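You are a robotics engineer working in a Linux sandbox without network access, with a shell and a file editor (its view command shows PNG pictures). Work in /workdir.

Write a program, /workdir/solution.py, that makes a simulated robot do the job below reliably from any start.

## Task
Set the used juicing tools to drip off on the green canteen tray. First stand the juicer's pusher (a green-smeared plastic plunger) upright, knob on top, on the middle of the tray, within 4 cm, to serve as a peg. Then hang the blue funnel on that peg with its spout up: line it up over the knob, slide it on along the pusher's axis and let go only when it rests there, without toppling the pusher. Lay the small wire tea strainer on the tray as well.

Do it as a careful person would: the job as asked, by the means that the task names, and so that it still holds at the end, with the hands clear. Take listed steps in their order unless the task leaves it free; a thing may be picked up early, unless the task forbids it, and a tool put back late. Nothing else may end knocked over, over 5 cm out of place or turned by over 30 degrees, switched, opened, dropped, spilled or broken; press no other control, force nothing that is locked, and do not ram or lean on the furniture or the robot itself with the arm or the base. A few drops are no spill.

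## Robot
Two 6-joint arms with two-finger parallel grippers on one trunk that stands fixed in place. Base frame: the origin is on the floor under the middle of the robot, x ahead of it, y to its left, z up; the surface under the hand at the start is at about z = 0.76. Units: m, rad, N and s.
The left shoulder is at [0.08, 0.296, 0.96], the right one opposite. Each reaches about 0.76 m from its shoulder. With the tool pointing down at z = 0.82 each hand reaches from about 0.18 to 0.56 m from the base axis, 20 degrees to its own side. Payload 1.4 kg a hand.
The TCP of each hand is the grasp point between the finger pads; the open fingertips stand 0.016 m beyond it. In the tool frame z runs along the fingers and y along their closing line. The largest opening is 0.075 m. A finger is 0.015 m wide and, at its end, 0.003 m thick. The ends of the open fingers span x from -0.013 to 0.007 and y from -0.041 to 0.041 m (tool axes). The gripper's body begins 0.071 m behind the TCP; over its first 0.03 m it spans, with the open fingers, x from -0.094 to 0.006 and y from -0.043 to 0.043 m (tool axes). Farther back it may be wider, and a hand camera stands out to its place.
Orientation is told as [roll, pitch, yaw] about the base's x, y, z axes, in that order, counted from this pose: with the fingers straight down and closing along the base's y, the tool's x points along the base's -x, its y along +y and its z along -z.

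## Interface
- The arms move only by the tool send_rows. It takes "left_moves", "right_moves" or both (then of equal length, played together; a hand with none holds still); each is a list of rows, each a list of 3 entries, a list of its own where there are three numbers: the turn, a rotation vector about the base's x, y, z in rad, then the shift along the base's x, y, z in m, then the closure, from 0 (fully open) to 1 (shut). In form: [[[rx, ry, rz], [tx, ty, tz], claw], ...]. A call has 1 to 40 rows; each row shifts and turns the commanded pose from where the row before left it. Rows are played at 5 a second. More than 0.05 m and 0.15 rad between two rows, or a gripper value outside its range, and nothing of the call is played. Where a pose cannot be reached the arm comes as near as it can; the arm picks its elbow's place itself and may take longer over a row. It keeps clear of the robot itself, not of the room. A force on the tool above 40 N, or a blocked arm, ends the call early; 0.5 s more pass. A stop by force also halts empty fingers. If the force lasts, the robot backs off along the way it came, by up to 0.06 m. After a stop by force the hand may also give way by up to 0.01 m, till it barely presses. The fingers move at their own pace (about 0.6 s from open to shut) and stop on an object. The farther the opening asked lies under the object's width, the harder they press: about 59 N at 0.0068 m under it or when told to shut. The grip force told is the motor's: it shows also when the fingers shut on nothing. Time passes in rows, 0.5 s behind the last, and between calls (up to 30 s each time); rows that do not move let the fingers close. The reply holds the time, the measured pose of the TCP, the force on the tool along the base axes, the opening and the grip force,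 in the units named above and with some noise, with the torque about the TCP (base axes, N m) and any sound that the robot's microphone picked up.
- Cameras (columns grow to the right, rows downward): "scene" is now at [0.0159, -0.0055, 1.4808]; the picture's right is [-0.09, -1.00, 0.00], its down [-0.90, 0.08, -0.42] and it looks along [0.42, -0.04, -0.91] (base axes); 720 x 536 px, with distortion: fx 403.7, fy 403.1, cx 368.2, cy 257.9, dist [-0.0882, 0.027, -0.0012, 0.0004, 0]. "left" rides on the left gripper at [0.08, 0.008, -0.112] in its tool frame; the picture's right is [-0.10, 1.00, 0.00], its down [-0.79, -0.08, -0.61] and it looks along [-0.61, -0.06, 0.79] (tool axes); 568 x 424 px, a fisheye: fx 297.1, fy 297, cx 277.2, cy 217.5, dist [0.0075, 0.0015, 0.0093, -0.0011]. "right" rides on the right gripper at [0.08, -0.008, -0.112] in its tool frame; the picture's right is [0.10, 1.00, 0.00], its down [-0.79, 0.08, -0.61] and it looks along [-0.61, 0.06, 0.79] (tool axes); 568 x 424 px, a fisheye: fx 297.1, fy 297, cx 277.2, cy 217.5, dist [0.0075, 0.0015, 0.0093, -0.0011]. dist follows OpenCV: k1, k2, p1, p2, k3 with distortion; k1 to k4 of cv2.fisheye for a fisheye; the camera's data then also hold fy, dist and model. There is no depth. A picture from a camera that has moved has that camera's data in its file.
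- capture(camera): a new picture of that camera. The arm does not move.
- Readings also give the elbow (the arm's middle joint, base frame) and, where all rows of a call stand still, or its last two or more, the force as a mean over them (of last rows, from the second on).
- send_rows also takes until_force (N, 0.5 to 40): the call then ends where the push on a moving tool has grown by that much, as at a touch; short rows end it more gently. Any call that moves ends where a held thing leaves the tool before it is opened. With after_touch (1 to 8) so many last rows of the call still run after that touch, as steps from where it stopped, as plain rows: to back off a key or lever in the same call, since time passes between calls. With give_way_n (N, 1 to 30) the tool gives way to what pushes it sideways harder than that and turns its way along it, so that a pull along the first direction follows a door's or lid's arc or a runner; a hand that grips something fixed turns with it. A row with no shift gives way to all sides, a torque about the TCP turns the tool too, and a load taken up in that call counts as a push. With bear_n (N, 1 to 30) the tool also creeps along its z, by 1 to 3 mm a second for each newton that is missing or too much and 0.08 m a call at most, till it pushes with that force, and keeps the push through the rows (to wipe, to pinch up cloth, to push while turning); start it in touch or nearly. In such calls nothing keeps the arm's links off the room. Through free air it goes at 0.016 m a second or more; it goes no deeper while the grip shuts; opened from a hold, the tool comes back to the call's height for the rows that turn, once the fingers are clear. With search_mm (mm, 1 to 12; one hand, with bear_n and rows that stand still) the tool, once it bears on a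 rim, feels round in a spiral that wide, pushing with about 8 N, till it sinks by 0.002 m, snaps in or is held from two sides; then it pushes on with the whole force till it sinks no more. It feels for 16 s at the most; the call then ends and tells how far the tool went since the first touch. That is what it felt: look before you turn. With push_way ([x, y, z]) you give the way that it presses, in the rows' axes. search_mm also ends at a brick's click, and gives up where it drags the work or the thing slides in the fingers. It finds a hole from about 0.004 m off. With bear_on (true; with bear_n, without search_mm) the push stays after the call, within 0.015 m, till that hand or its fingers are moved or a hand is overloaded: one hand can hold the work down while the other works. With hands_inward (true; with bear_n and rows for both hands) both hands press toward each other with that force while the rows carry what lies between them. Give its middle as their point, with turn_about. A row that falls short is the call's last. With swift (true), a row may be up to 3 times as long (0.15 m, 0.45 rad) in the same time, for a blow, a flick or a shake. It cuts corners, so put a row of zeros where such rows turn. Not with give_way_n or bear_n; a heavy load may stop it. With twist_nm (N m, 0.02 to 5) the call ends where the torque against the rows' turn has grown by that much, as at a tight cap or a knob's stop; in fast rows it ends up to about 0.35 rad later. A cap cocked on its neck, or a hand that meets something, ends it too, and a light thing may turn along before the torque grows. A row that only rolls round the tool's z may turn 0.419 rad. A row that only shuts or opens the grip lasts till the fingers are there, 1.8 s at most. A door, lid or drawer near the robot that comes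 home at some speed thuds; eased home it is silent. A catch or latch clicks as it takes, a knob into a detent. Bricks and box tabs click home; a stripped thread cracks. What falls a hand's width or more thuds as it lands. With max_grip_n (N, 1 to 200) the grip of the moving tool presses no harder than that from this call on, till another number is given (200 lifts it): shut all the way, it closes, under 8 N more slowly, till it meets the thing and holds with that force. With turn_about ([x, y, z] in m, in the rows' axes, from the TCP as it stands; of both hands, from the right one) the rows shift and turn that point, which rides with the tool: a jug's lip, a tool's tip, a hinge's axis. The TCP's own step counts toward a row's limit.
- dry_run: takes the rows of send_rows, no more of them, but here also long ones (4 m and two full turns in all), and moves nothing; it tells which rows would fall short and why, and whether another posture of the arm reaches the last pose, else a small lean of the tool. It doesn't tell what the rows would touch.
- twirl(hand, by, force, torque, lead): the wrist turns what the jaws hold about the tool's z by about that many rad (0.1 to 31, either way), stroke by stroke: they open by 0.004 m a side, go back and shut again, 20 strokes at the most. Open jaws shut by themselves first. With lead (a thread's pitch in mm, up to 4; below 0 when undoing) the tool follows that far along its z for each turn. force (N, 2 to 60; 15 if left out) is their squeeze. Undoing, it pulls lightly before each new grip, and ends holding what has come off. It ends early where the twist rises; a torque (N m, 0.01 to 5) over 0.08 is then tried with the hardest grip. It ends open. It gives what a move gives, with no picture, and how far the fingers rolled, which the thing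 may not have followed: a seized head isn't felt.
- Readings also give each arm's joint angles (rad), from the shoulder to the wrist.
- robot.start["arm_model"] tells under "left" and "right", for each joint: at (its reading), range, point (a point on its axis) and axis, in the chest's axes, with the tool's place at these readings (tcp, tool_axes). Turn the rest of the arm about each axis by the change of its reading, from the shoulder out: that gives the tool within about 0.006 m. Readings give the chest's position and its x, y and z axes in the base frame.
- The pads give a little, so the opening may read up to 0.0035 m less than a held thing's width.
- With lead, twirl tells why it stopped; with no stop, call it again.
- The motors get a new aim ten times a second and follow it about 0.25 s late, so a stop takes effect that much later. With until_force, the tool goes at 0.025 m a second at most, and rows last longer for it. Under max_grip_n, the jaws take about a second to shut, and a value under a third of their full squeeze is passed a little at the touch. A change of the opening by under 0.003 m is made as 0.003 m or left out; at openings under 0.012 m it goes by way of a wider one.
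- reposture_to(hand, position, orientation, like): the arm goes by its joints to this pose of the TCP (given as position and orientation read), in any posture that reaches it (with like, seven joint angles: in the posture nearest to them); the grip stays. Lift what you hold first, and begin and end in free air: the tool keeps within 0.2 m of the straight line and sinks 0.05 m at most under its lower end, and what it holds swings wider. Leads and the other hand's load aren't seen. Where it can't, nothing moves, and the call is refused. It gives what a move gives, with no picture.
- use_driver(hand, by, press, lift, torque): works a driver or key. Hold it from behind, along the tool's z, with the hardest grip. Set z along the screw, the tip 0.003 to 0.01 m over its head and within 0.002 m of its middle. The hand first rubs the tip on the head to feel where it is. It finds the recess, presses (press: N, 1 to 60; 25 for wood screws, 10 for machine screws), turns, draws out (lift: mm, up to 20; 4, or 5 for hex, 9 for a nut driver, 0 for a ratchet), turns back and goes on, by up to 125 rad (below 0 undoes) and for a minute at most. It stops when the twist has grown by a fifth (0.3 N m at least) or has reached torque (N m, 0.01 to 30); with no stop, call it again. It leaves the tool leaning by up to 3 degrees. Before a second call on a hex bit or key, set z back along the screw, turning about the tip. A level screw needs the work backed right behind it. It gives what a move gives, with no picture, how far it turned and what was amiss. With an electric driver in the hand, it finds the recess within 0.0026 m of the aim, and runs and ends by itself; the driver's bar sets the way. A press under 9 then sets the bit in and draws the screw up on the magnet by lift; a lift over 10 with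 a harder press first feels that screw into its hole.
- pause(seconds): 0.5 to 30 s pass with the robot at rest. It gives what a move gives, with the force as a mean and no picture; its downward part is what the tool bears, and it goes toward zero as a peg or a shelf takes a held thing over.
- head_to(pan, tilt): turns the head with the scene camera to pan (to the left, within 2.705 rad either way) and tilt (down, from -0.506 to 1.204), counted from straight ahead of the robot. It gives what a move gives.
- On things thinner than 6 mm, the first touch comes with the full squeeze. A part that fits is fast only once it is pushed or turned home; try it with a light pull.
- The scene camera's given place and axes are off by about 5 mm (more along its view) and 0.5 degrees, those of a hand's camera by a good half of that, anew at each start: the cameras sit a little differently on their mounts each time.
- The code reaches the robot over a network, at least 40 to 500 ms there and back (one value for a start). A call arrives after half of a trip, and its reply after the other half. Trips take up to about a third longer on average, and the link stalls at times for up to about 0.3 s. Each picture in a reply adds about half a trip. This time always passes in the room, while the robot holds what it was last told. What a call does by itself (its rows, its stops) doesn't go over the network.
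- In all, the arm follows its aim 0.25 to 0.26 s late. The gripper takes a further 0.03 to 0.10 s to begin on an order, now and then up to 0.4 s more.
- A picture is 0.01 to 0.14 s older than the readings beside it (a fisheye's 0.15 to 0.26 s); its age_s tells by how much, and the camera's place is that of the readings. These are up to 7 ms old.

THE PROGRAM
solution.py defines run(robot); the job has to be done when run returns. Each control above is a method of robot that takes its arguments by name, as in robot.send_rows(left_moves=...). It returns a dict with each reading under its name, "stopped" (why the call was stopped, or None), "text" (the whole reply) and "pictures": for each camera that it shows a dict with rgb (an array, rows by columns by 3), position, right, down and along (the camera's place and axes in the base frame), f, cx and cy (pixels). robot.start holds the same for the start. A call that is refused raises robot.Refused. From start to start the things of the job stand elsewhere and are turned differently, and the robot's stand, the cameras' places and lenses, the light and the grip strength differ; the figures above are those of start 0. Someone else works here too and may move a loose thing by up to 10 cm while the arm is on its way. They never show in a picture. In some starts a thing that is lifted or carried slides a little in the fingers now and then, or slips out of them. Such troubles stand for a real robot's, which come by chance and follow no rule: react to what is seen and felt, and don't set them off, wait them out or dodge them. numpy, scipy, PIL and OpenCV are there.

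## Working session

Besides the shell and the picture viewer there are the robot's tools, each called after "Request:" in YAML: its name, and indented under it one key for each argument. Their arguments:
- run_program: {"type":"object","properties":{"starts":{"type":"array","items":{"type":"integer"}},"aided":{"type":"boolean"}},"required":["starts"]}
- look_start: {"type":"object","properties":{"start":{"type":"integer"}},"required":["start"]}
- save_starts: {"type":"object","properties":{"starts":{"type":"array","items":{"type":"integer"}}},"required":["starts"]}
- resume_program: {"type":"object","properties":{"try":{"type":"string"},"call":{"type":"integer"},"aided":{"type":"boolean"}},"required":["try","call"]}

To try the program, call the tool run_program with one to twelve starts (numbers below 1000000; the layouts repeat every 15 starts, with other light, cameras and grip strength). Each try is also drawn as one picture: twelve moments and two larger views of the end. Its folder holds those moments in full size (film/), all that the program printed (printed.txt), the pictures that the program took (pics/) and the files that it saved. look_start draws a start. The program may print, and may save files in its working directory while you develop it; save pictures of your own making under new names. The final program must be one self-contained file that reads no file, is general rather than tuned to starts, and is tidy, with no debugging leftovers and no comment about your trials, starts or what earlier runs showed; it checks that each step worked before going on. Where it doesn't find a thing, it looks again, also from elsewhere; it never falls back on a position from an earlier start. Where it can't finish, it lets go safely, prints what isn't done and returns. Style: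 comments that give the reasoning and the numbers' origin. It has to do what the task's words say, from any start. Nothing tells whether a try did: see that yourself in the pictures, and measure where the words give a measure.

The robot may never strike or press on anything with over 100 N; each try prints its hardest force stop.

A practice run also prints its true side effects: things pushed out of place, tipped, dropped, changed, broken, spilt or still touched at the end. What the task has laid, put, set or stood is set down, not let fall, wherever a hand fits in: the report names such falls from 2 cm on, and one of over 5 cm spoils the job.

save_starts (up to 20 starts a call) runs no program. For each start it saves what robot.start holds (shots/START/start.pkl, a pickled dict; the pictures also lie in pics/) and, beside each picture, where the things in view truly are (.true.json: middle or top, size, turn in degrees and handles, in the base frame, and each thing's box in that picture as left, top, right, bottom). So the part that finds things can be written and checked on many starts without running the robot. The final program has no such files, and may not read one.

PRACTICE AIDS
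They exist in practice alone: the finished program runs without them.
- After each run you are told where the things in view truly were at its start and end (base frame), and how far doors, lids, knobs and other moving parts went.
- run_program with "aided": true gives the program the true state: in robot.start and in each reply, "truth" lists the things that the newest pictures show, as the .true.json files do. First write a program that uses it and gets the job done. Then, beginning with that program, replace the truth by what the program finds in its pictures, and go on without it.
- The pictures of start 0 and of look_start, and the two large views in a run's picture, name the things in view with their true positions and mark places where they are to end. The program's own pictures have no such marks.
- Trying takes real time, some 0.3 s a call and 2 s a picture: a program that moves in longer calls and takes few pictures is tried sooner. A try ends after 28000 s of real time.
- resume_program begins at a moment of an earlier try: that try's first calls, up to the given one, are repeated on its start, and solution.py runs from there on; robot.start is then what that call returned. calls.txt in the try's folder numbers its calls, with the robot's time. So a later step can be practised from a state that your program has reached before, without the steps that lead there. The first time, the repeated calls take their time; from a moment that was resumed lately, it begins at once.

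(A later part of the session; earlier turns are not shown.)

```bash
cd /workdir; cat src/e_hand.py src/f_scene.py
```

```text
# ---------------------------------------------------------------------------------------------
# The hands

class Hand:
    """One arm with its gripper and camera.

    The true pose is some millimetres and degrees off the reading.  That error is measured with
    the hand's camera and holds for poses nearby.  The reading in turn trails the aim, so the aim
    is corrected till the reading is right.
    """

    def __init__(self, robot, side):
        self.robot, self.side, self.arm = robot, side, Arm(robot.start, side)
        self.note(robot.start)
        self.aim, self.claw = self.reading, 0.0
        self.error = np.eye(4)
        camera = View(robot.start["pictures"][side]).stated
        self.mount = self.stated_mount = inv(self.reading) @ camera
        self.load = None    # what it holds
        self.grip = None    # the tool's pose in the frame of what it holds
        self.width = None   # of what it holds, at the grip

    @property
    def pose(self):
        return self.reading @ self.error

    @property
    def holds(self):
        return self.load is not None and self.opening > self.width / 2

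    def note(self, reply):
        axes = Rotation.from_euler("xyz", reply[self.side + "_orientation"]).as_matrix()
        self.reading = frame(reply[self.side + "_position"], axes @ tool_axes(0, 0))
        self.opening = reply[self.side + "_grip_width"]
        self.force = reply[self.side + "_ft_force"]

    def send(self, aims):
        """One row to each aim, then two at rest, so that a picture taken next is not stale."""
        aims = self.arm.within_reach(np.array([*aims, aims[-1], aims[-1]]))
        while aims:
            batch, aims = aims[:40], aims[40:]
            steps = map(step_between, [self.aim, *batch], batch)
            rows = [[step[3:].tolist(), step[:3].tolist(), self.claw] for step in steps]
            try:
                reply = self.robot.send_rows(**{self.side + "_moves": rows})
            except self.robot.Refused as refusal:
                raise Setback(f"a move of the {self.side} arm was refused: {refusal}") from None
            self.note(reply)
            self.aim = self.reading if reply["stopped"] else batch[-1]
            if self.load:
                self.load.pose = self.pose @ inv(self.grip)
            if reply["stopped"]:
                raise Setback(f"the {self.side} arm was stopped: {reply['stopped']}")

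    def go(self, route):
        """Through the poses of the route at 0.125 m/s, aiming high by what a load makes it sag."""
        aims, sag = [self.aim], 0.006 * UP * bool(self.load)
        for pose in route:
            aims += line_between(aims[-1], shifted(pose @ inv(self.error), sag), 0.025)
        self.send(aims[1:])

    def nudge(self, shift, rotation=(0, 0, 0)):
        """Move the aim at 0.05 m/s; the lead that it has on the tool stays."""
        self.send(line_between(self.aim, stepped(self.aim, np.r_[shift, rotation]), 0.01))

    def settle(self, pose, within):
        """Close in on the pose.  Friction holds the joints back, so it takes a few steps."""
        for _ in range(6):
            miss = step_between(self.pose, pose)
            if max(norm(miss[:3]), 0.1 * norm(miss[3:])) < within:
                return
            self.nudge(miss[:3], miss[3:])
            lead = step_between(self.reading, self.aim)[:3]
            # Friction and weight account for up to 0.03 m and 20 N at full reach, 7 N upwards.
            if norm(lead) > 0.04 or norm(self.force) > 25 or self.force[2] > 10:
                self.nudge(-lead)
                raise Setback(f"something holds the {self.side} hand back")

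    def lower(self, drop, doubt):
        """Lower the load till it rests, which should be after drop, give or take doubt (m).

        The force reading is too rough for things this light.  But once the load rests, the tool
        stays behind its aim by 2 mm more with every step of 2 mm.  The joints also stick and
        slip by some 3 mm, so a touch that comes too early has to show twice as clearly.
        """
        expected, lags = self.pose[2, 3] - drop, []
        self.nudge(-max(drop - doubt, 0) * UP)
        for _ in range(15 + round(doubt / 0.001)):
            lags.append(self.reading[2, 3] - self.aim[2, 3])
            steps = 3 if self.pose[2, 3] < expected + 0.007 else 6
            if len(lags) > steps and lags[-1] > max(lags[:-steps]) + 0.0015 * steps:
                dbg('lowered', round(1000 * (self.pose[2, 3] - expected), 1), 'after', len(lags))
                self.nudge(0.001 * steps * UP)      # take the push off; the load stays down
                return True
            self.nudge(-0.002 * UP)
        return False

    def set_opening(self, opening):
        self.claw = float(np.clip(1 - opening / FULL_OPENING, 0, 1))
        self.send([self.aim])

    def withdraw(self):
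        """Up and back along the fingers, which takes them off a knob, a spout or a handle."""
        self.nudge((backed_off(self.pose, 0.05, 0.04) - self.pose)[:3, 3])

    def balls(self, poses, opening, carried=np.zeros((0, 4))):
        """Arm, gripper and the balls carried (tool frame) at the poses, and the arm's leeway."""
        poses = np.asarray(poses)
        links, leeway = self.arm.links(poses @ inv(self.error))
        own = np.r_[hand_balls(opening), carried]
        centres = own[:, :3] @ np.swapaxes(poses[:, :3, :3], 1, 2) + poses[:, None, :3, 3]
        own = np.dstack([centres, np.broadcast_to(own[:, 3], centres.shape[:2])])
        return np.concatenate([links, own], 1), leeway

    def body(self):
        return self.balls([self.pose], self.opening)[0][0]

    def clearance(self, poses, width, room):
        """For each pose the least of the arm's leeway and of the gaps, also on the fingertips'
        way as they close to this width.  The counter's height is known well, so 5 mm over it
        are as good as 30 mm from anything else."""
        wide = opening_for(width)
        closing = np.r_[hand_balls((wide + width) / 2), hand_balls(width)]
        balls, leeway = self.balls(poses, wide, closing[closing[:, 2] > -0.01])
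        centres, radii = balls[..., :3], balls[..., 3]
        gaps = np.minimum(room.gaps(centres) - radii, 6 * (room.heights(centres) - radii))
        return np.minimum(gaps.min(1), leeway)

    def view(self):
        view = View(self.robot.capture(camera=self.side)["pictures"][self.side])
        self.reading = view.stated @ inv(self.stated_mount)
        view.pose = self.pose @ self.mount
        return view

    def mask_gripper(self, view):
        view.mask_fingers(Fingers(self.pose, self.opening))
        body = placed(self.pose, grid([-0.09, 0.008], [-0.055, 0, 0.055], [-0.06, -0.1]))
        cv2.fillConvexPoly(view.usable, cv2.convexHull(view.project(body).astype(np.int32)), 0)

    def calibrate(self):
        """The camera sits some 3 mm off its stated place; the fingers in its picture tell how.
        They are so near that this shifts them by 10 pixels, hence the starts all around."""
        view = self.view()
        fingers = Fingers(self.pose, self.opening)
        align_best(view, around(view.pose, 0.005) + around(view.pose, 0.01), [(view, fingers)],
                   {view: slack(0.004, 0.004, 0.3, 0.3)}, (8, 8, 5, 3, 2))
        self.mount = inv(self.pose) @ view.pose

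    def adopt(self, view):
        """Take over what a fit has found out about the camera's pose and that of the load."""
        self.error = inv(self.reading) @ view.pose @ inv(self.mount)
        if self.load:
            self.grip = inv(self.load.pose) @ self.pose


# ---------------------------------------------------------------------------------------------
# What is known about the counter

class Scene:
    """The things and the obstacles, in the frame that the head camera sets."""

    def __init__(self, robot, hands):
        self.robot, self.hands = robot, hands
        self.head_error = np.eye(4)
        self.things = {}    # by kind
        self.fallen = set()     # kinds that have slipped out and have not been set down since
        self.boxes = []

    def resting(self, thing):
        """The slack of a thing at rest: level, unless a fall may have left it askew."""
        askew = thing.toppled or type(thing) in self.fallen
        return slack(0.01, 0.008 * askew, 6 * askew, 0 if thing.round else 5)

    def other(self, hand):
        return self.hands[hand is self.hands[0]]

    def view(self, owner=None):
        """A new picture from a hand's camera or else the head's, with the robot masked out."""
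        if owner:
            view = owner.view()
        else:
            view = View(self.robot.capture(camera="scene")["pictures"]["scene"])
            view.pose = view.stated @ self.head_error
        return self.prepare(view, owner)

    def prepare(self, view, owner):
        for hand in self.hands:
            if hand is owner:
                hand.mask_gripper(view)
            else:
                view.mask_balls(hand.body() * [1, 1, 1, 1.15])
        view.things = self.things
        return view

    def all_but(self, thing, base=None):
        """The things that are in the way when one is moved to a base.  A peg is not; a rim is."""
        return [other for other in self.things.values()
                if other is not thing and (other is not base or type(base) is Tray)]

    def room(self, hand, thing, base=None):
        """What the hand has to keep clear of with that thing, the other arm included."""
        other = self.other(hand).body()
        boxes = np.stack([other[:, :3] - other[:, 3:], other[:, :3] + other[:, 3:]], 1)
        return Room([*self.boxes, *boxes], self.all_but(thing, base))

    def fence_off(self, head, tray):
        """Mark what the arms keep out of.  The job needs nothing behind the tray, where the cups
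        stand, or right of it, where the sealer is.  The juicer is told by its green lid."""
        x, y = tray.position[:2]
        self.boxes = [[(x + 0.195, -1, 0), (2, y + 0.2, 1.15)],
                      [(x - 0.14, -1, 0), (2, y - 0.24, 1.18)],
                      [(0, 0.56, 0), (2, 2, 2)],                # the partition on the left
                      [(-1, -1, 0), (0.14, 1, 0.86)]]           # the robot's own stand
        lid = largest_patch(Pusher.likeness(head))
        if len(lid):    # the lid's skirt is 0.15 m up; the body is 0.02 m wider, 0.24 m tall
            x, y = head.at_height(lid, COUNTER_Z + 0.15)[:, :2].min(0) - 0.02
            self.boxes.append([(x, y, 0), (x + 0.32, y + 0.22, COUNTER_Z + 0.24)])
            dbg('lid', (np.r_[x, y] + 0.02 - tray.position[:2]).round(3), len(lid))

    def survey(self, kinds):
        """Look for these kinds of things with all three cameras; returns those not found."""
        self.head_error = np.eye(4)     # carried on from fit to fit, the whole frame would drift
        head, *lookouts = views = [self.view(owner) for owner in (None, *self.hands)]
        trays = [tray for tray in (find_tray(head), self.things.get(Tray)) if tray]
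        if not trays:
            return kinds
        tray = self.things[Tray] = max(trays, key=head.match)
        if not self.boxes:
            self.fence_off(head, tray)
        # The tray's rim, which all cameras see, tells where each of them truly is.  Their slack
        # is as given: some degrees on the arms, 5 mm and half a degree on the head.
        free = {view: slack(0.01, 0.01, 3, 3) for view in lookouts}
        align([(view, tray) for view in lookouts], free, (45, 45, 20, 8, 8, 4))
        free |= {head: slack(0.005, 0.008, 0.5, 0.5), tray: slack(0.02, 0, 0, 5)}
        align([(view, tray) for view in views], free, (5, 3))
        missing = [kind for kind in kinds if not self.find(kind, views)]
        free = {thing: self.resting(thing) for thing in self.things.values()} | free
        align(list(product(views, self.things.values())), free, (12, 6, 4, 3, 2))
        self.head_error = inv(head.stated) @ head.pose
        for hand, view in zip(self.hands, lookouts):
            hand.adopt(view)
        record('survey', views, self.things.values(), self.hands)
        return missing

    def find(self, kind, views):
        """Confirm the thing where it was last, or else search the counter for it."""
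        def weigh(thing):
            pairs = [(view, thing) for view in views]
            align(pairs, {thing: self.resting(thing)}, (10, 5, 3, 2))
            if kind is Strainer:        # the rim fits whichever way the faint handle points
                thing.pose = max(thing.pose @ np.array(spun(np.eye(4), 3)),
                                 key=lambda pose: sum(view.match(kind(pose)) for view in views))
                align(pairs, {thing: self.resting(thing)}, (5, 3, 2))
            dbg('evidence', kind.name, thing.position.round(3), round(tilt_of(thing.pose) / DEG), round(thing.evidence(views), 2))
            return thing.evidence(views)

        def best_guess(point, rests):
            guesses = [(view, kind(shifted(rest, [*point[:2], COUNTER_Z])))
                       for view in views for rest in rests]
            matches = [slide_onto_edges(view, guess, 12) for view, guess in guesses]
            return guesses[np.argmax(matches)][1]

        thing, funnel = self.things.get(kind), self.things.get(Funnel)
        if kind is Pusher and funnel and funnel.hangs:      # which hides most of it
            thing = Pusher(frame([*funnel.position[:2], COUNTER_Z + Tray.floor]))
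            weigh(thing)
        elif thing is None or weigh(thing) < 0.75:          # chance has only one try here
            self.things.pop(kind, None)
            guesses = [best_guess(point, rests) for rests in kind.rests() for point in candidates(
                views, kind, COUNTER_Z + placed(rests[0], kind.middle)[2], self.boxes)]
            evidence = [weigh(guess) for guess in guesses]
            if max(evidence, default=0) < 1:
                return False
            thing = guesses[np.argmax(evidence)]
        self.things[kind] = thing
        return True

    def watch(self, hand, thing):
        """Measure the hand against the thing that it is about to take, if that is still there."""
        view, expected = self.view(hand), thing.position
        free = {view: slack(0.005, 0.005, 1.5, 1.5), thing: self.resting(thing)}
        # The arm's error may have changed by 0.03 m on the way, some 70 pixels from here.  Wire
        # is taken from farther off, and is too faint to be told from chance edges over that span.
        align_best(thing, thing.lookalikes(), [(view, thing), (view, self.things[Tray])], free,
                   (36 if thing.wires else 72, 12, 6, 4, 3, 2))
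        record('watch ' + thing.name, [view], self.things.values(), self.hands)
        dbg('match', round(view.match(thing), 2), 'shift', round(norm(thing.position - expected), 3))
        if view.match(thing) < thing.sure_match:
            del self.things[type(thing)]
            raise Setback(f"the {thing.name} is not where it was")
        if norm(thing.position - expected) > 0.03:      # the plan's room no longer holds
            raise Setback(f"the {thing.name} lies differently")
        hand.adopt(view)

    def find_in_hand(self, hand, view):
        """Fit the load in the picture of the hand's camera.  It may have slid in the fingers,
        and a pinch lets it swing about the closing line most easily."""
        load = hand.load
        if not hand.holds:
            raise Setback(f"the {load.name} has slipped out of the fingers")
        swung = [hand.pose @ frame(axes=turn([0, swing * DEG, 0])) @ inv(hand.grip)
                 for swing in sorted(range(-48, 49, 8), key=abs)]
        for slides in ([0], [0.012, 0.024, 0.036]):     # the long search only if need be
            align_best(load, [shifted(pose, -slide * UP) for slide in slides for pose in swung],
                       [(view, load)], {load: pinched(load, hand.pose)}, (24, 12, 6, 4, 3, 2))
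            dbg('in hand', round(view.match(load), 2), 'width', hand.opening, 'slid', (step_between(inv(hand.grip), inv(hand.pose) @ load.pose)[3:] / DEG).round(0), (1000 * (placed(inv(hand.pose) @ load.pose, hand.grip[:3, 3]))).round(0))
            if view.match(load) > 0.75 * load.sure_match:   # from so near, small faults show
                return hand.adopt(view)
        load.pose = hand.pose @ inv(hand.grip)
        raise Setback(f"the {load.name} does not sit in the fingers as it should")

    def follow(self, hand, base):
        """Measure the load in the hand, and both against the tray and what it is to rest on."""
        load, tray, other = hand.load, self.things[Tray], self.other(hand)
        own, head, witness = views = [self.view(owner) for owner in (hand, None, other)]
        self.find_in_hand(hand, own)
        free = {own: slack(0.008, 0.008, 1.5, 1.5), witness: slack(0.004, 0.004, 1, 1)}
        if load.wires or load.toppled:
            # From afar wire is too faint and what lies under the hand is hidden, so the hand's
            # camera has to find its own place.  The arm's error may have changed by 0.025 m on
            # the way, which is much from so near.
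            marks = [(own, self.things[kind]) for kind in (Tray, Funnel) if kind in self.things]
            align_best(own, around(own.pose, 0.015), [*marks, (witness, tray)], free,
                       (45, 30, 18, 8, 4))
            load.pose = own.pose @ inv(hand.mount) @ inv(hand.grip)
        else:   # the base joins in later: a wide search would go astray on the half hidden peg
            align([(view, thing) for view in views for thing in (tray, load)],
                  free | {load: carried(load)}, (30, 18, 8))
        things = {load: carried(load), tray: slack(0.005, 0, 0, 1), base: slack(0.002, 0, 0, 1)}
        align([(view, thing) for view in views for thing in things], free | things, (5, 3, 2))
        hand.adopt(own)
        other.adopt(witness)
        record('follow ' + load.name, views, self.things.values(), self.hands)
        if max(view.match(base) for view in views) < 0.3:       # more than chance edges give
            raise Setback(f"the {base.name} is not where it was")
```

```bash
cd /workdir; cat src/c_seeing.py; cat dev/rig.py dev/t7.py dev/logfoot.py dev/slip.py dev/build.py
```

```text
# ---------------------------------------------------------------------------------------------
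# Seeing: the contours of the shapes are fitted to the edges in the pictures

class View:
    """One picture, with the camera's pose as far as it is known."""

    def __init__(self, picture):
        axes = np.array([picture["right"], picture["down"], picture["along"]], float).T
        axes = Rotation.from_matrix(axes).as_matrix()       # the figures come rounded
        self.pose = self.stated = frame(picture["position"], axes)
        self.things = {}    # those that may hide one another
        self.likenesses = {}
        self.lens = np.array([[picture["f"], 0, picture["cx"]],
                              [0, picture["fy"], picture["cy"]], [0, 0, 1]], float)
        self.dist = np.array(picture["dist"], float)
        self.fisheye = picture["model"] == "fisheye"
        # Steel and robot are grey, so the nearly grey pixels give the camera's colour cast.
        rgb = picture["rgb"].astype(np.float32) / 255
        top, low = rgb.max(2), rgb.min(2)
        grey = rgb[(low > 0.75 * top) & (top > 0.15) & (top < 0.9)]
        if len(grey):
            rgb = np.clip(rgb / np.median(grey / grey.mean(1, keepdims=True), axis=0), 0, 1)
        rgb = cv2.GaussianBlur(rgb, (0, 0), 0.6)
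        self.hsv = cv2.cvtColor(rgb, cv2.COLOR_RGB2HSV)
        # Lightness counts less than colour: reflections change it most.
        self.lab = cv2.cvtColor(rgb, cv2.COLOR_RGB2Lab) * np.float32([0.6, 1, 1])
        self.usable = cv2.erode((top > 0).astype(np.uint8), np.ones((5, 5)), borderValue=0)

    @property
    def position(self):
        return self.pose[:3, 3]

    def colour(self, low_hue, high_hue, saturation):
        """Where the hue (degrees) is in this range, and the picture is bright enough to tell."""
        h, s, v = cv2.split(self.hsv)
        return np.float32((h > low_hue) & (h < high_hue) & (s > saturation) & (v > 0.12))

    def likeness_at(self, kind, points):
        """How much the picture looks like this kind of thing at the points, from 0 to 1."""
        if kind not in self.likenesses:
            self.likenesses[kind] = kind.likeness(self) * self.usable
        return read(self.likenesses[kind], self.project(np.array(points, ndmin=3)),
                    cv2.BORDER_CONSTANT)

    def project(self, points):
        x, y, z = np.moveaxis((points - self.position) @ self.pose[:3, :3], -1, 0)
        k = self.dist
        if self.fisheye:
            radius = np.hypot(x, y) + 1e-12
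            angle = np.arctan2(radius, z)
            scale = angle * np.polyval([*k[::-1], 1], np.minimum(angle, 1.4) ** 2) / radius
            u, v = x * scale, y * scale
        else:
            x, y = x / np.maximum(z, 1e-3), y / np.maximum(z, 1e-3)
            square = x * x + y * y
            scale = np.polyval([k[4], k[1], k[0], 1], np.minimum(square, 2))
            u = x * scale + 2 * k[2] * x * y + k[3] * (square + 2 * x * x)
            v = y * scale + 2 * k[3] * x * y + k[2] * (square + 2 * y * y)
        return np.stack([u, v], -1) * self.lens[[0, 1], [0, 1]] + self.lens[:2, 2]

    def rays(self, pixels):
        undistort = cv2.fisheye.undistortPoints if self.fisheye else cv2.undistortPoints
        flat = undistort(np.reshape(pixels, (-1, 1, 2)).astype(float), self.lens, self.dist)
        rays = np.c_[flat[:, 0], np.ones(len(flat))] @ self.pose[:3, :3].T
        return rays / norm(rays, axis=1)[:, None]

    def at_height(self, pixels, z):
        rays = self.rays(pixels)
        return self.position + rays * ((z - self.position[2]) / rays[:, 2:])

    def mask_fingers(self, fingers):
        """Leave out what the fingers hide, with a margin of 4 pixels."""
        for edges in fingers.edges:
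            corners = self.project(placed(fingers.pose, np.concatenate(edges)))
            hull = cv2.convexHull(corners.round().astype(np.int32))
            cv2.fillConvexPoly(self.usable, hull, 0)
            cv2.polylines(self.usable, [hull], True, 0, 8)

    def mask_balls(self, balls):
        """Leave out what these balls hide."""
        for ball in balls:
            way = ball[:3] - self.position
            if way @ self.pose[:3, 2] > 1.5 * ball[3]:
                across = np.linalg.svd(way[None])[2][1:]
                rim = self.project(ball[:3] + ring(ball[3], 0, 12)[:, :2] @ across)
                cv2.fillConvexPoly(self.usable, rim.round().astype(np.int32), 0)

    def outline(self, thing):
        """The thing's contour in view: points (own frame), pixels, outward normals (picture)."""
        metres_per_pixel = norm(thing.position - self.position) / self.lens[0, 0]
        eye = placed(inv(thing.pose), self.position)
        points, ways = thing.contour(eye, np.clip(2.5 * metres_per_pixel, 0.002, 0.004))
        pixels = self.project(placed(thing.pose, points))
        ways = self.project(placed(thing.pose, points + 1e-4 * ways)) - pixels
        normals = np.c_[-ways[:, 1], ways[:, 0]] / (norm(ways, axis=1)[:, None] + 1e-12)
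        seen = read(self.usable, pixels[None], cv2.BORDER_CONSTANT)[0] > 0
        for solid in self.things.values():
            if isinstance(solid, Turned) and solid is not thing:
                back = inv(solid.pose)
                seen &= ~solid.hides(placed(back @ thing.pose, points), placed(back, self.position))
        return points[seen], pixels[seen], normals[seen]

    def contrast(self, thing, pixels, normals):
        """How strongly the picture shows a contour of the thing across the normals there."""
        def fall(inner, outer):
            change = (read(self.lab, pixels + inner * normals)
                      - read(self.lab, pixels + outer * normals))
            return norm(change, axis=-1) if thing.tint is None else change @ thing.tint

        if thing.wires:     # a wire is brighter or darker than both its sides
            scale = self.lens[0, 0] / norm(thing.position - self.position)
            return np.max([fall(0, -half) + fall(0, half) - fall(-half, half)
                           for half in 1 + scale * np.array(thing.wires)], axis=0) / 2
        return np.maximum(fall(-0.6, 0.6), 0)

    def best_shift(self, thing, span):
        """The shift (pixels, up to span) that lays the contour best on the picture, and the
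        match there: 0 for no edge at all, towards 1 for a sharp one all along."""
        _, pixels, normals = self.outline(thing)
        if len(pixels) == 0:
            return np.zeros(2), 0.0
        steps = 1.5 * np.arange(-(span // 1.5), span // 1.5 + 1)
        shifts, stride = grid(steps, steps), 1 + len(pixels) // 150
        moved, normals = pixels[::stride] + shifts[:, None], normals[::stride]
        # An edge that crosses the contour is no evidence for it.
        strength = np.maximum(self.contrast(thing, moved, normals)
                              - self.contrast(Thing, moved, normals[:, ::-1] * [1, -1]), 0)
        # A contrast of 2, a little above the grain, counts half; under 30 points prove little.
        match = (strength / (strength + 2)).sum(1) / max(len(normals), 30)
        best = np.argmax(match * (1 - 0.15 * (norm(shifts, axis=1) / (span + 1)) ** 2))
        return shifts[best], match[best]

    def match(self, thing):
        return self.best_shift(thing, 0)[1]

    def find_edges(self, thing, reach):
        """For each contour point the best edge within reach (pixels), and a weight for it.

        Over a long reach single points go astray, so the contour is first shifted as a whole.
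        """
        points, pixels, normals = self.outline(thing)
        if len(points) == 0:
            return points, pixels, normals, np.zeros(0)
        belief = 1
        if reach > 8:
            shift, match = self.best_shift(thing, reach)
            pixels, reach, belief = pixels + shift, reach // 4 + 1, match > thing.least_match
        offsets = np.arange(-reach - 0.5, reach + 0.6, 0.5)
        across = pixels + offsets[:, None, None] * normals
        along = normals[:, ::-1] * [1, -1]
        strength = np.mean([self.contrast(thing, across + k * along, normals)
                            for k in (-1.5, 0, 1.5)], axis=0)
        before, here, after = strength[:-2], strength[1:-1], strength[2:]
        weight = belief * here / (here + 3) * ((here > before) & (here >= after))
        best = (weight * np.exp(-0.7 * (offsets[1:-1, None] / reach) ** 2)).argmax(0)
        pick = best, np.arange(len(points))
        summit = 0.25 * (before - after) / np.minimum(before - 2 * here + after, -1e-6)
        offset = offsets[best + 1] + np.clip(summit[pick], -0.25, 0.25)
        return points, pixels + offset[:, None] * normals, normals, weight[pick]


def read(image, pixels, border=cv2.BORDER_REPLICATE):
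    return cv2.remap(image, pixels.astype(np.float32), None, cv2.INTER_LINEAR, borderMode=border)


def slack(shift, height, tilt, spin):
    """How far a pose may be off: level, in height (m), in tilt and round the vertical (deg).
    It is kept as the stiffness of a spring that holds the pose."""
    spread = np.r_[shift, shift, height, np.array([tilt, tilt, spin]) * DEG]
    return np.diag(np.maximum(spread, 1e-5) ** -2)


def carried(thing):
    """The slack of a thing in the hand: that of the arm's readings, as given."""
    return slack(0.008, 0.008, 4, 0 if thing.round else 4)


def pinched(thing, tool):
    """The slack of a thing between the pads, which can slide and swing only along them."""
    axes = tool[:3, :3].T
    lever = np.cross(np.eye(3), thing.position - tool[:3, 3])
    at_tool = np.block([[axes, axes @ lever], [0 * axes, axes]])
    spread = np.r_[0.004, 0.001, 0.004, 2 * DEG, 4 * DEG, 2 * DEG]
    return at_tool.T @ np.diag(spread ** -2) @ at_tool


def align(pairs, free, reaches=(7, 5, 3, 3, 2)):
    """Correct the poses of the views and things in free (each with its slack) by least squares,
    so that for every (view, thing) of pairs the contour lies on the edges."""
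    column = {body: slice(6 * i, 6 * i + 6) for i, body in enumerate(free)}
    expected = {body: body.pose for body in free}
    stiffness = block_diag(*free.values())
    for reach in reaches:
        matches = [(view, thing, *view.find_edges(thing, reach)) for view, thing in pairs]
        for _ in range(3):
            normal = stiffness.copy()
            pull = stiffness @ np.concatenate([step_between(b.pose, expected[b]) for b in free])
            for view, thing, points, edges, normals, weight in matches:
                world = placed(thing.pose, points)
                probes = view.project(world + 1e-5 * np.eye(4, 3)[:, None])
                across = ((probes - edges) * normals).sum(2)
                miss, slope = across[3], (across[:3] - across[3]).T / 1e-5
                jacobian = np.zeros((len(points), len(pull)))
                for body, sign in ((thing, 1), (view, -1)):
                    if body in free:
                        moment = np.cross(world - body.position, slope)
                        jacobian[:, column[body]] = sign * np.c_[slope, moment]
                # Edges far from the contour belong to something else (Cauchy weights).
                trust = weight ** 2 / (1 + (3 * miss / reach) ** 2)
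                normal += jacobian.T @ (jacobian * trust[:, None])
                pull -= jacobian.T @ (trust * miss)
            change = np.linalg.solve(normal, pull)
            for body in free:
                body.pose = stepped(body.pose, change[column[body]])


def align_best(body, starts, pairs, free, reaches):
    """Align from each of these poses of one body, and keep the outcome that matches best.
    The first is the expected one, which wins unless another is better by more than the grain
    of a picture accounts for (0.04)."""
    before, outcomes = {each: each.pose for each in free}, []
    for start in starts:
        for each, pose in (before | {body: start}).items():
            each.pose = pose
        align(pairs, free, reaches)
        outcomes.append((sum(view.match(thing) for view, thing in pairs) - 0.04 * bool(outcomes),
                         {each: each.pose for each in free}))
    for each, pose in max(outcomes, key=lambda outcome: outcome[0])[1].items():
        each.pose = pose


def slide_onto_edges(view, thing, span):
    """Shift the thing level to where its contour fits the picture best; returns the match."""
    shift, match = view.best_shift(thing, span)
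    middle = placed(thing.pose, thing.middle)
    thing.pose = shifted(thing.pose, view.at_height(view.project(middle) + shift, middle[2])[0]
                         - middle)
    return match


def largest_patch(mask):
    """The pixels of the largest connected patch of a mask, small gaps closed."""
    mask = cv2.morphologyEx(mask.astype(np.uint8), cv2.MORPH_OPEN, np.ones((3, 3)))
    mask = cv2.morphologyEx(mask, cv2.MORPH_CLOSE, np.ones((5, 5)))
    count, labels, stats, _ = cv2.connectedComponentsWithStats(mask)
    if count < 2:
        return np.zeros((0, 2))
    return np.argwhere(labels == 1 + stats[1:, cv2.CC_STAT_AREA].argmax())[:, ::-1]


def find_tray(view):
    pixels = largest_patch(Tray.likeness(view))
    if len(pixels) < 3000:      # the tray covers some 25000 pixels of the head camera's picture
        return None
    points = view.at_height(pixels, COUNTER_Z + 0.02)
    middle, sides, angle = cv2.minAreaRect(points[:, :2].astype(np.float32))
    heading = ((angle + 90 * (sides[0] > sides[1]) + 90) % 180 - 90) * DEG
    tray = Tray(frame([*middle, COUNTER_Z], turn(heading * UP)))
    align([(view, tray)], {tray: slack(0.05, 0, 0, 10)}, (30, 30, 15, 8, 8, 4, 3))
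    return tray if view.match(tray) > tray.sure_match else None


def candidates(views, kind, height, boxes):
    """The places within the arms' reach where the views show most of this kind of thing's look.

    Each picture is spread out on a level plane at the height of the thing's middle.  There the
    thing lies at the same place in all of them, while taller and lower things do not.  Places
    deep in the boxes are left out.
    """
    cell = 0.004
    xs, ys = np.arange(0.14, 0.86, cell), np.arange(-0.45, 0.6, cell)
    points = grid(xs, ys, [height]).reshape(len(xs), len(ys), 3)
    plan = sum(view.likeness_at(kind, points) for view in views)
    blob = (cv2.GaussianBlur(plan, (0, 0), 0.6 * kind.size / cell)
            - cv2.GaussianBlur(plan, (0, 0), 1.4 * kind.size / cell))
    peaks = (blob == cv2.dilate(blob, np.ones((9, 9)))) & (blob > 0.05)
    points = points[peaks][np.argsort(-blob[peaks])]
    cores = np.array(boxes) + [[0.05, 0.05, 0], [-0.05, -0.05, 0]]
    return points[gaps_to_boxes(points, cores) > 0][:6]


"""offline rig: rebuilds views of recorded fits"""
import pickle,sys,glob,time
exec(open('dev/show.py').read().split("if __name__=='__main__':\n    D=load")[0])
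for f in sorted(glob.glob('src/[d-z]_*.py')): exec(open(f).read())
def dbg(*a): pass
def record(*a): pass
class Fake:
    def __init__(s,D):
        s.D=D; s.start=dict(D['log'][0][2]); s.start['pictures']={k:pic(D,0,k)[1] for k in s.start['pictures']}; s.calls={}
    def at(s,f):
        s.calls={pic(s.D,v['call'])[0]:v['call'] for v in f['views']}
    def capture(s,camera):
        return dict(pictures={camera:pic(s.D,s.calls[camera])[1]})
KIND={'pusher':Pusher,'funnel':Funnel,'strainer':Strainer,'tray':Tray}
def opening(D,call,side):
    while side+'_grip_width' not in D['log'][call][2]: call-=1
    return D['log'][call][2][side+'_grip_width']
def views_of(D,f):
    """views with recorded poses and masks, and the things"""
    job=Job(Fake(D)); job.robot.at(f); job.things.update({KIND[n]:KIND[n](p) for n,p in f['things'].items()}); out={}
    for h in job.hands:
        pose,h.reading,h.aim=f['hands'][h.side]; h.error=inv(h.reading)@pose; h.opening=opening(D,f['call'],h.side)
    for v in f['views']:
        k,p=pic(D,v['call']); V=View(p); V.pose=v['pose']; V.call=v['call']
        out[k]=job.scene.prepare(V,next((h for h in job.hands if h.side==k),None))
    return job,out
exec(open('dev/rig.py').read())
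def dbg(*a):
    if '-v' in sys.argv or a[0]!='evidence': print('   ',*a)
Fake.Refused=Exception
for run in sorted(glob.glob('runs/'+sys.argv[1])):
    k=int(sys.argv[2]) if len(sys.argv)>2 and sys.argv[2].isdigit() else 0
    D=load(run); j0,V0=views_of(D,D['fits'][0]); j0.scene.fence_off(V0['scene'],j0.things[Tray])
    f=D['fits'][k]; job,V=views_of(D,f); job.things.clear(); job.scene.boxes=j0.scene.boxes
    for h in job.hands: h.error=np.eye(4); h.calibrate()
    t0=time.time(); miss=job.scene.survey([Funnel,Pusher,Strainer]); T=truthposes(D['log'][f['call']][2]['truth'])
    print(run,miss,' '.join(f"{t.name[0]}{(1e3*(t.position-T[t.name][:3,3])).round(0)}" for t in job.things.values() if t.name in T),round(time.time()-t0,1))
    def mv(thing,base,places):
        plan=job.plan_ahead(thing,base,places,[o for o in job.things.values() if type(o) is not Tray]); thing,hand=plan.thing,plan.hand
        if hand: dbg('plan', hand.side, thing.name, round(plan.room, 3), 'site', plan.grip[:3, 3].round(3), 'lean', round(np.arccos(-plan.grip[2, 2]) / DEG), 'z', (thing.pose @ plan.grip)[:3, 2].round(2), 'x', (thing.pose @ plan.grip)[:3, 0].round(2), len(plan.places))
        else: print('   no plan')
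    job.move=mv
    for s in(job.stand_pusher,job.hang_funnel,job.lay_strainer):
        t0=time.time()
        try: s(); print('      ',round(time.time()-t0,1),'s')
        except (KeyError,Setback) as e: print('   !!',repr(e))
        if s==job.stand_pusher: job.things[Pusher].pose=frame([*job.things[Tray].position[:2],.764])
        if s==job.hang_funnel: job.things[Funnel].pose=frame([*job.things[Tray].position[:2],.764+.0875])
# ---- practice logging
import pickle as _pk, traceback as _tb
_LOG=[]; _EV=[]
def _pack(rep):
    r=dict(rep)
    if r.get('pictures'):
        r['pictures']={k:dict(v,rgb=cv2.imencode('.png',v['rgb'],[cv2.IMWRITE_PNG_COMPRESSION,1])[1]) for k,v in r['pictures'].items()}
    return r
class _Spy:
    def __init__(s,robot):
        s._r=robot; s.start=robot.start; s.Refused=robot.Refused; _LOG.append(('start',{},_pack(robot.start)))
    def __getattr__(s,n):
        f=getattr(s._r,n)
        def g(**kw):
            rep=f(**kw); _LOG.append((n,kw,_pack(rep))); return rep
        return g
_print=print
def print(*a):
    _print(f'[{len(_LOG)-1}]',*a)
def dbg(*a):
    _EV.append((len(_LOG)-1,' '.join(str(x) for x in a)))
_FITS=[]
_vinit=View.__init__
def _vi(self,picture):
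    _vinit(self,picture); self.call=len(_LOG)-1
View.__init__=_vi
def record(tag,views,things,hands=()):
    _FITS.append(dict(tag=tag,call=len(_LOG)-1,things={t.name:t.pose.copy() for t in things},
        hands={h.side:(h.pose,h.reading,h.aim) for h in hands},
        views=[dict(call=v.call,pose=v.pose.copy(),out={t.name:v.outline(t)[1].astype(np.float32) for t in things},
                    sup={t.name:round(v.support(t),2) for t in things}) for v in views]))
_run=run
def run(robot):
    try: _run(_Spy(robot))
    except Exception: _print(_tb.format_exc()[-1500:])
    finally:
        _pk.dump(dict(log=_LOG,ev=_EV,fits=_FITS),open('log.pkl','wb'))

def _support(self, thing):
    """The share of the contour in view that lies on an edge."""
    points, edges, normals, weight = self.find_edges(thing, 3)
    miss = ((self.project(placed(thing.pose, points)) - edges) * normals).sum(1)
    return np.sum((np.abs(miss) < 1.1) & (weight > 0.25)) / max(len(points), 40)
View.support=_support
# ---- practice only: let each thing fall once, to exercise the recovery
_KINDS=('pusher','funnel','strainer')
_rng=np.random.default_rng()
_WHEN={k:(_rng.choice(['lift','carry','down'],p=[.3,.6,.1]),_rng.random()) for k in _KINDS}
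_PHASE={'now':None,'n':0}
def _phase(cls,name,tag):
    f=getattr(cls,name)
    def g(s,*a,**k):
        _PHASE.update(now=tag,n=0); return f(s,*a,**k)
    setattr(cls,name,g)
_phase(Job,'pick','lift'); _phase(Job,'put','carry'); _phase(Job,'descend','down')
_send=Hand.send
def _slip(self,aims):
    w=self.load and _WHEN.get(self.load.name)
    if w and w[0]==_PHASE['now']:
        _PHASE['n']+=1
        if w[0]!='lift' or _PHASE['n']==1:
            del _WHEN[self.load.name]
            aims=list(aims); k=len(aims) if w[0]!='carry' else max(1,int(w[1]*len(aims)))
            kick=np.zeros(3)
            if self.load.name=='pusher':
                a=_rng.random()*2*np.pi; kick=np.array([np.cos(a),np.sin(a),0])*_rng.uniform(.08,.14)
            if w[0]=='lift': aims=aims+[shifted(aims[-1],.01*UP)]; k+=1
            held,free=aims[:k],(aims[k:]+[aims[-1]]*2)[:2]
            held=held+[stepped(held[-1],np.r_[0,0,0,kick*i]) for i in (1,2)]*bool(kick.any())
            free=[stepped(p,np.r_[0,0,0,kick*2]) for p in free]
            path=self.arm.within_reach(np.array(held+free+[free[-1]]*6))
            claws=[1]*len(held)+[.2]*5+[1]*3
            rows=[[s[3:].tolist(),s[:3].tolist(),c] for s,c in zip(map(step_between,[self.aim,*path],path),claws)]
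            r=self.robot.send_rows(**{self.side+'_moves':rows[-40:]}); self.note(r); self.aim=self.reading if r['stopped'] else path[-1]
            raise Setback(f'EMULATED SLIP {w[0]} {w[1]:.2f}')
    _send(self,aims)
Hand.send=_slip
import sys,glob,re
parts=sorted(glob.glob('src/[a-z]_*.py'))
s=''.join(open(p).read() for p in parts)
if len(sys.argv)>1:
    for f in sys.argv[1:]: s+='\n\n'+open(f).read()
else:
    s=''.join(l for l in s.splitlines(True) if not re.match(r'\s*(dbg|record)\(',l))
    for i,l in enumerate(s.splitlines(),1):
        if len(l)>100: print('long',i,l)
open('solution.py','w').write(s); print(len(s.splitlines()),'lines')
```

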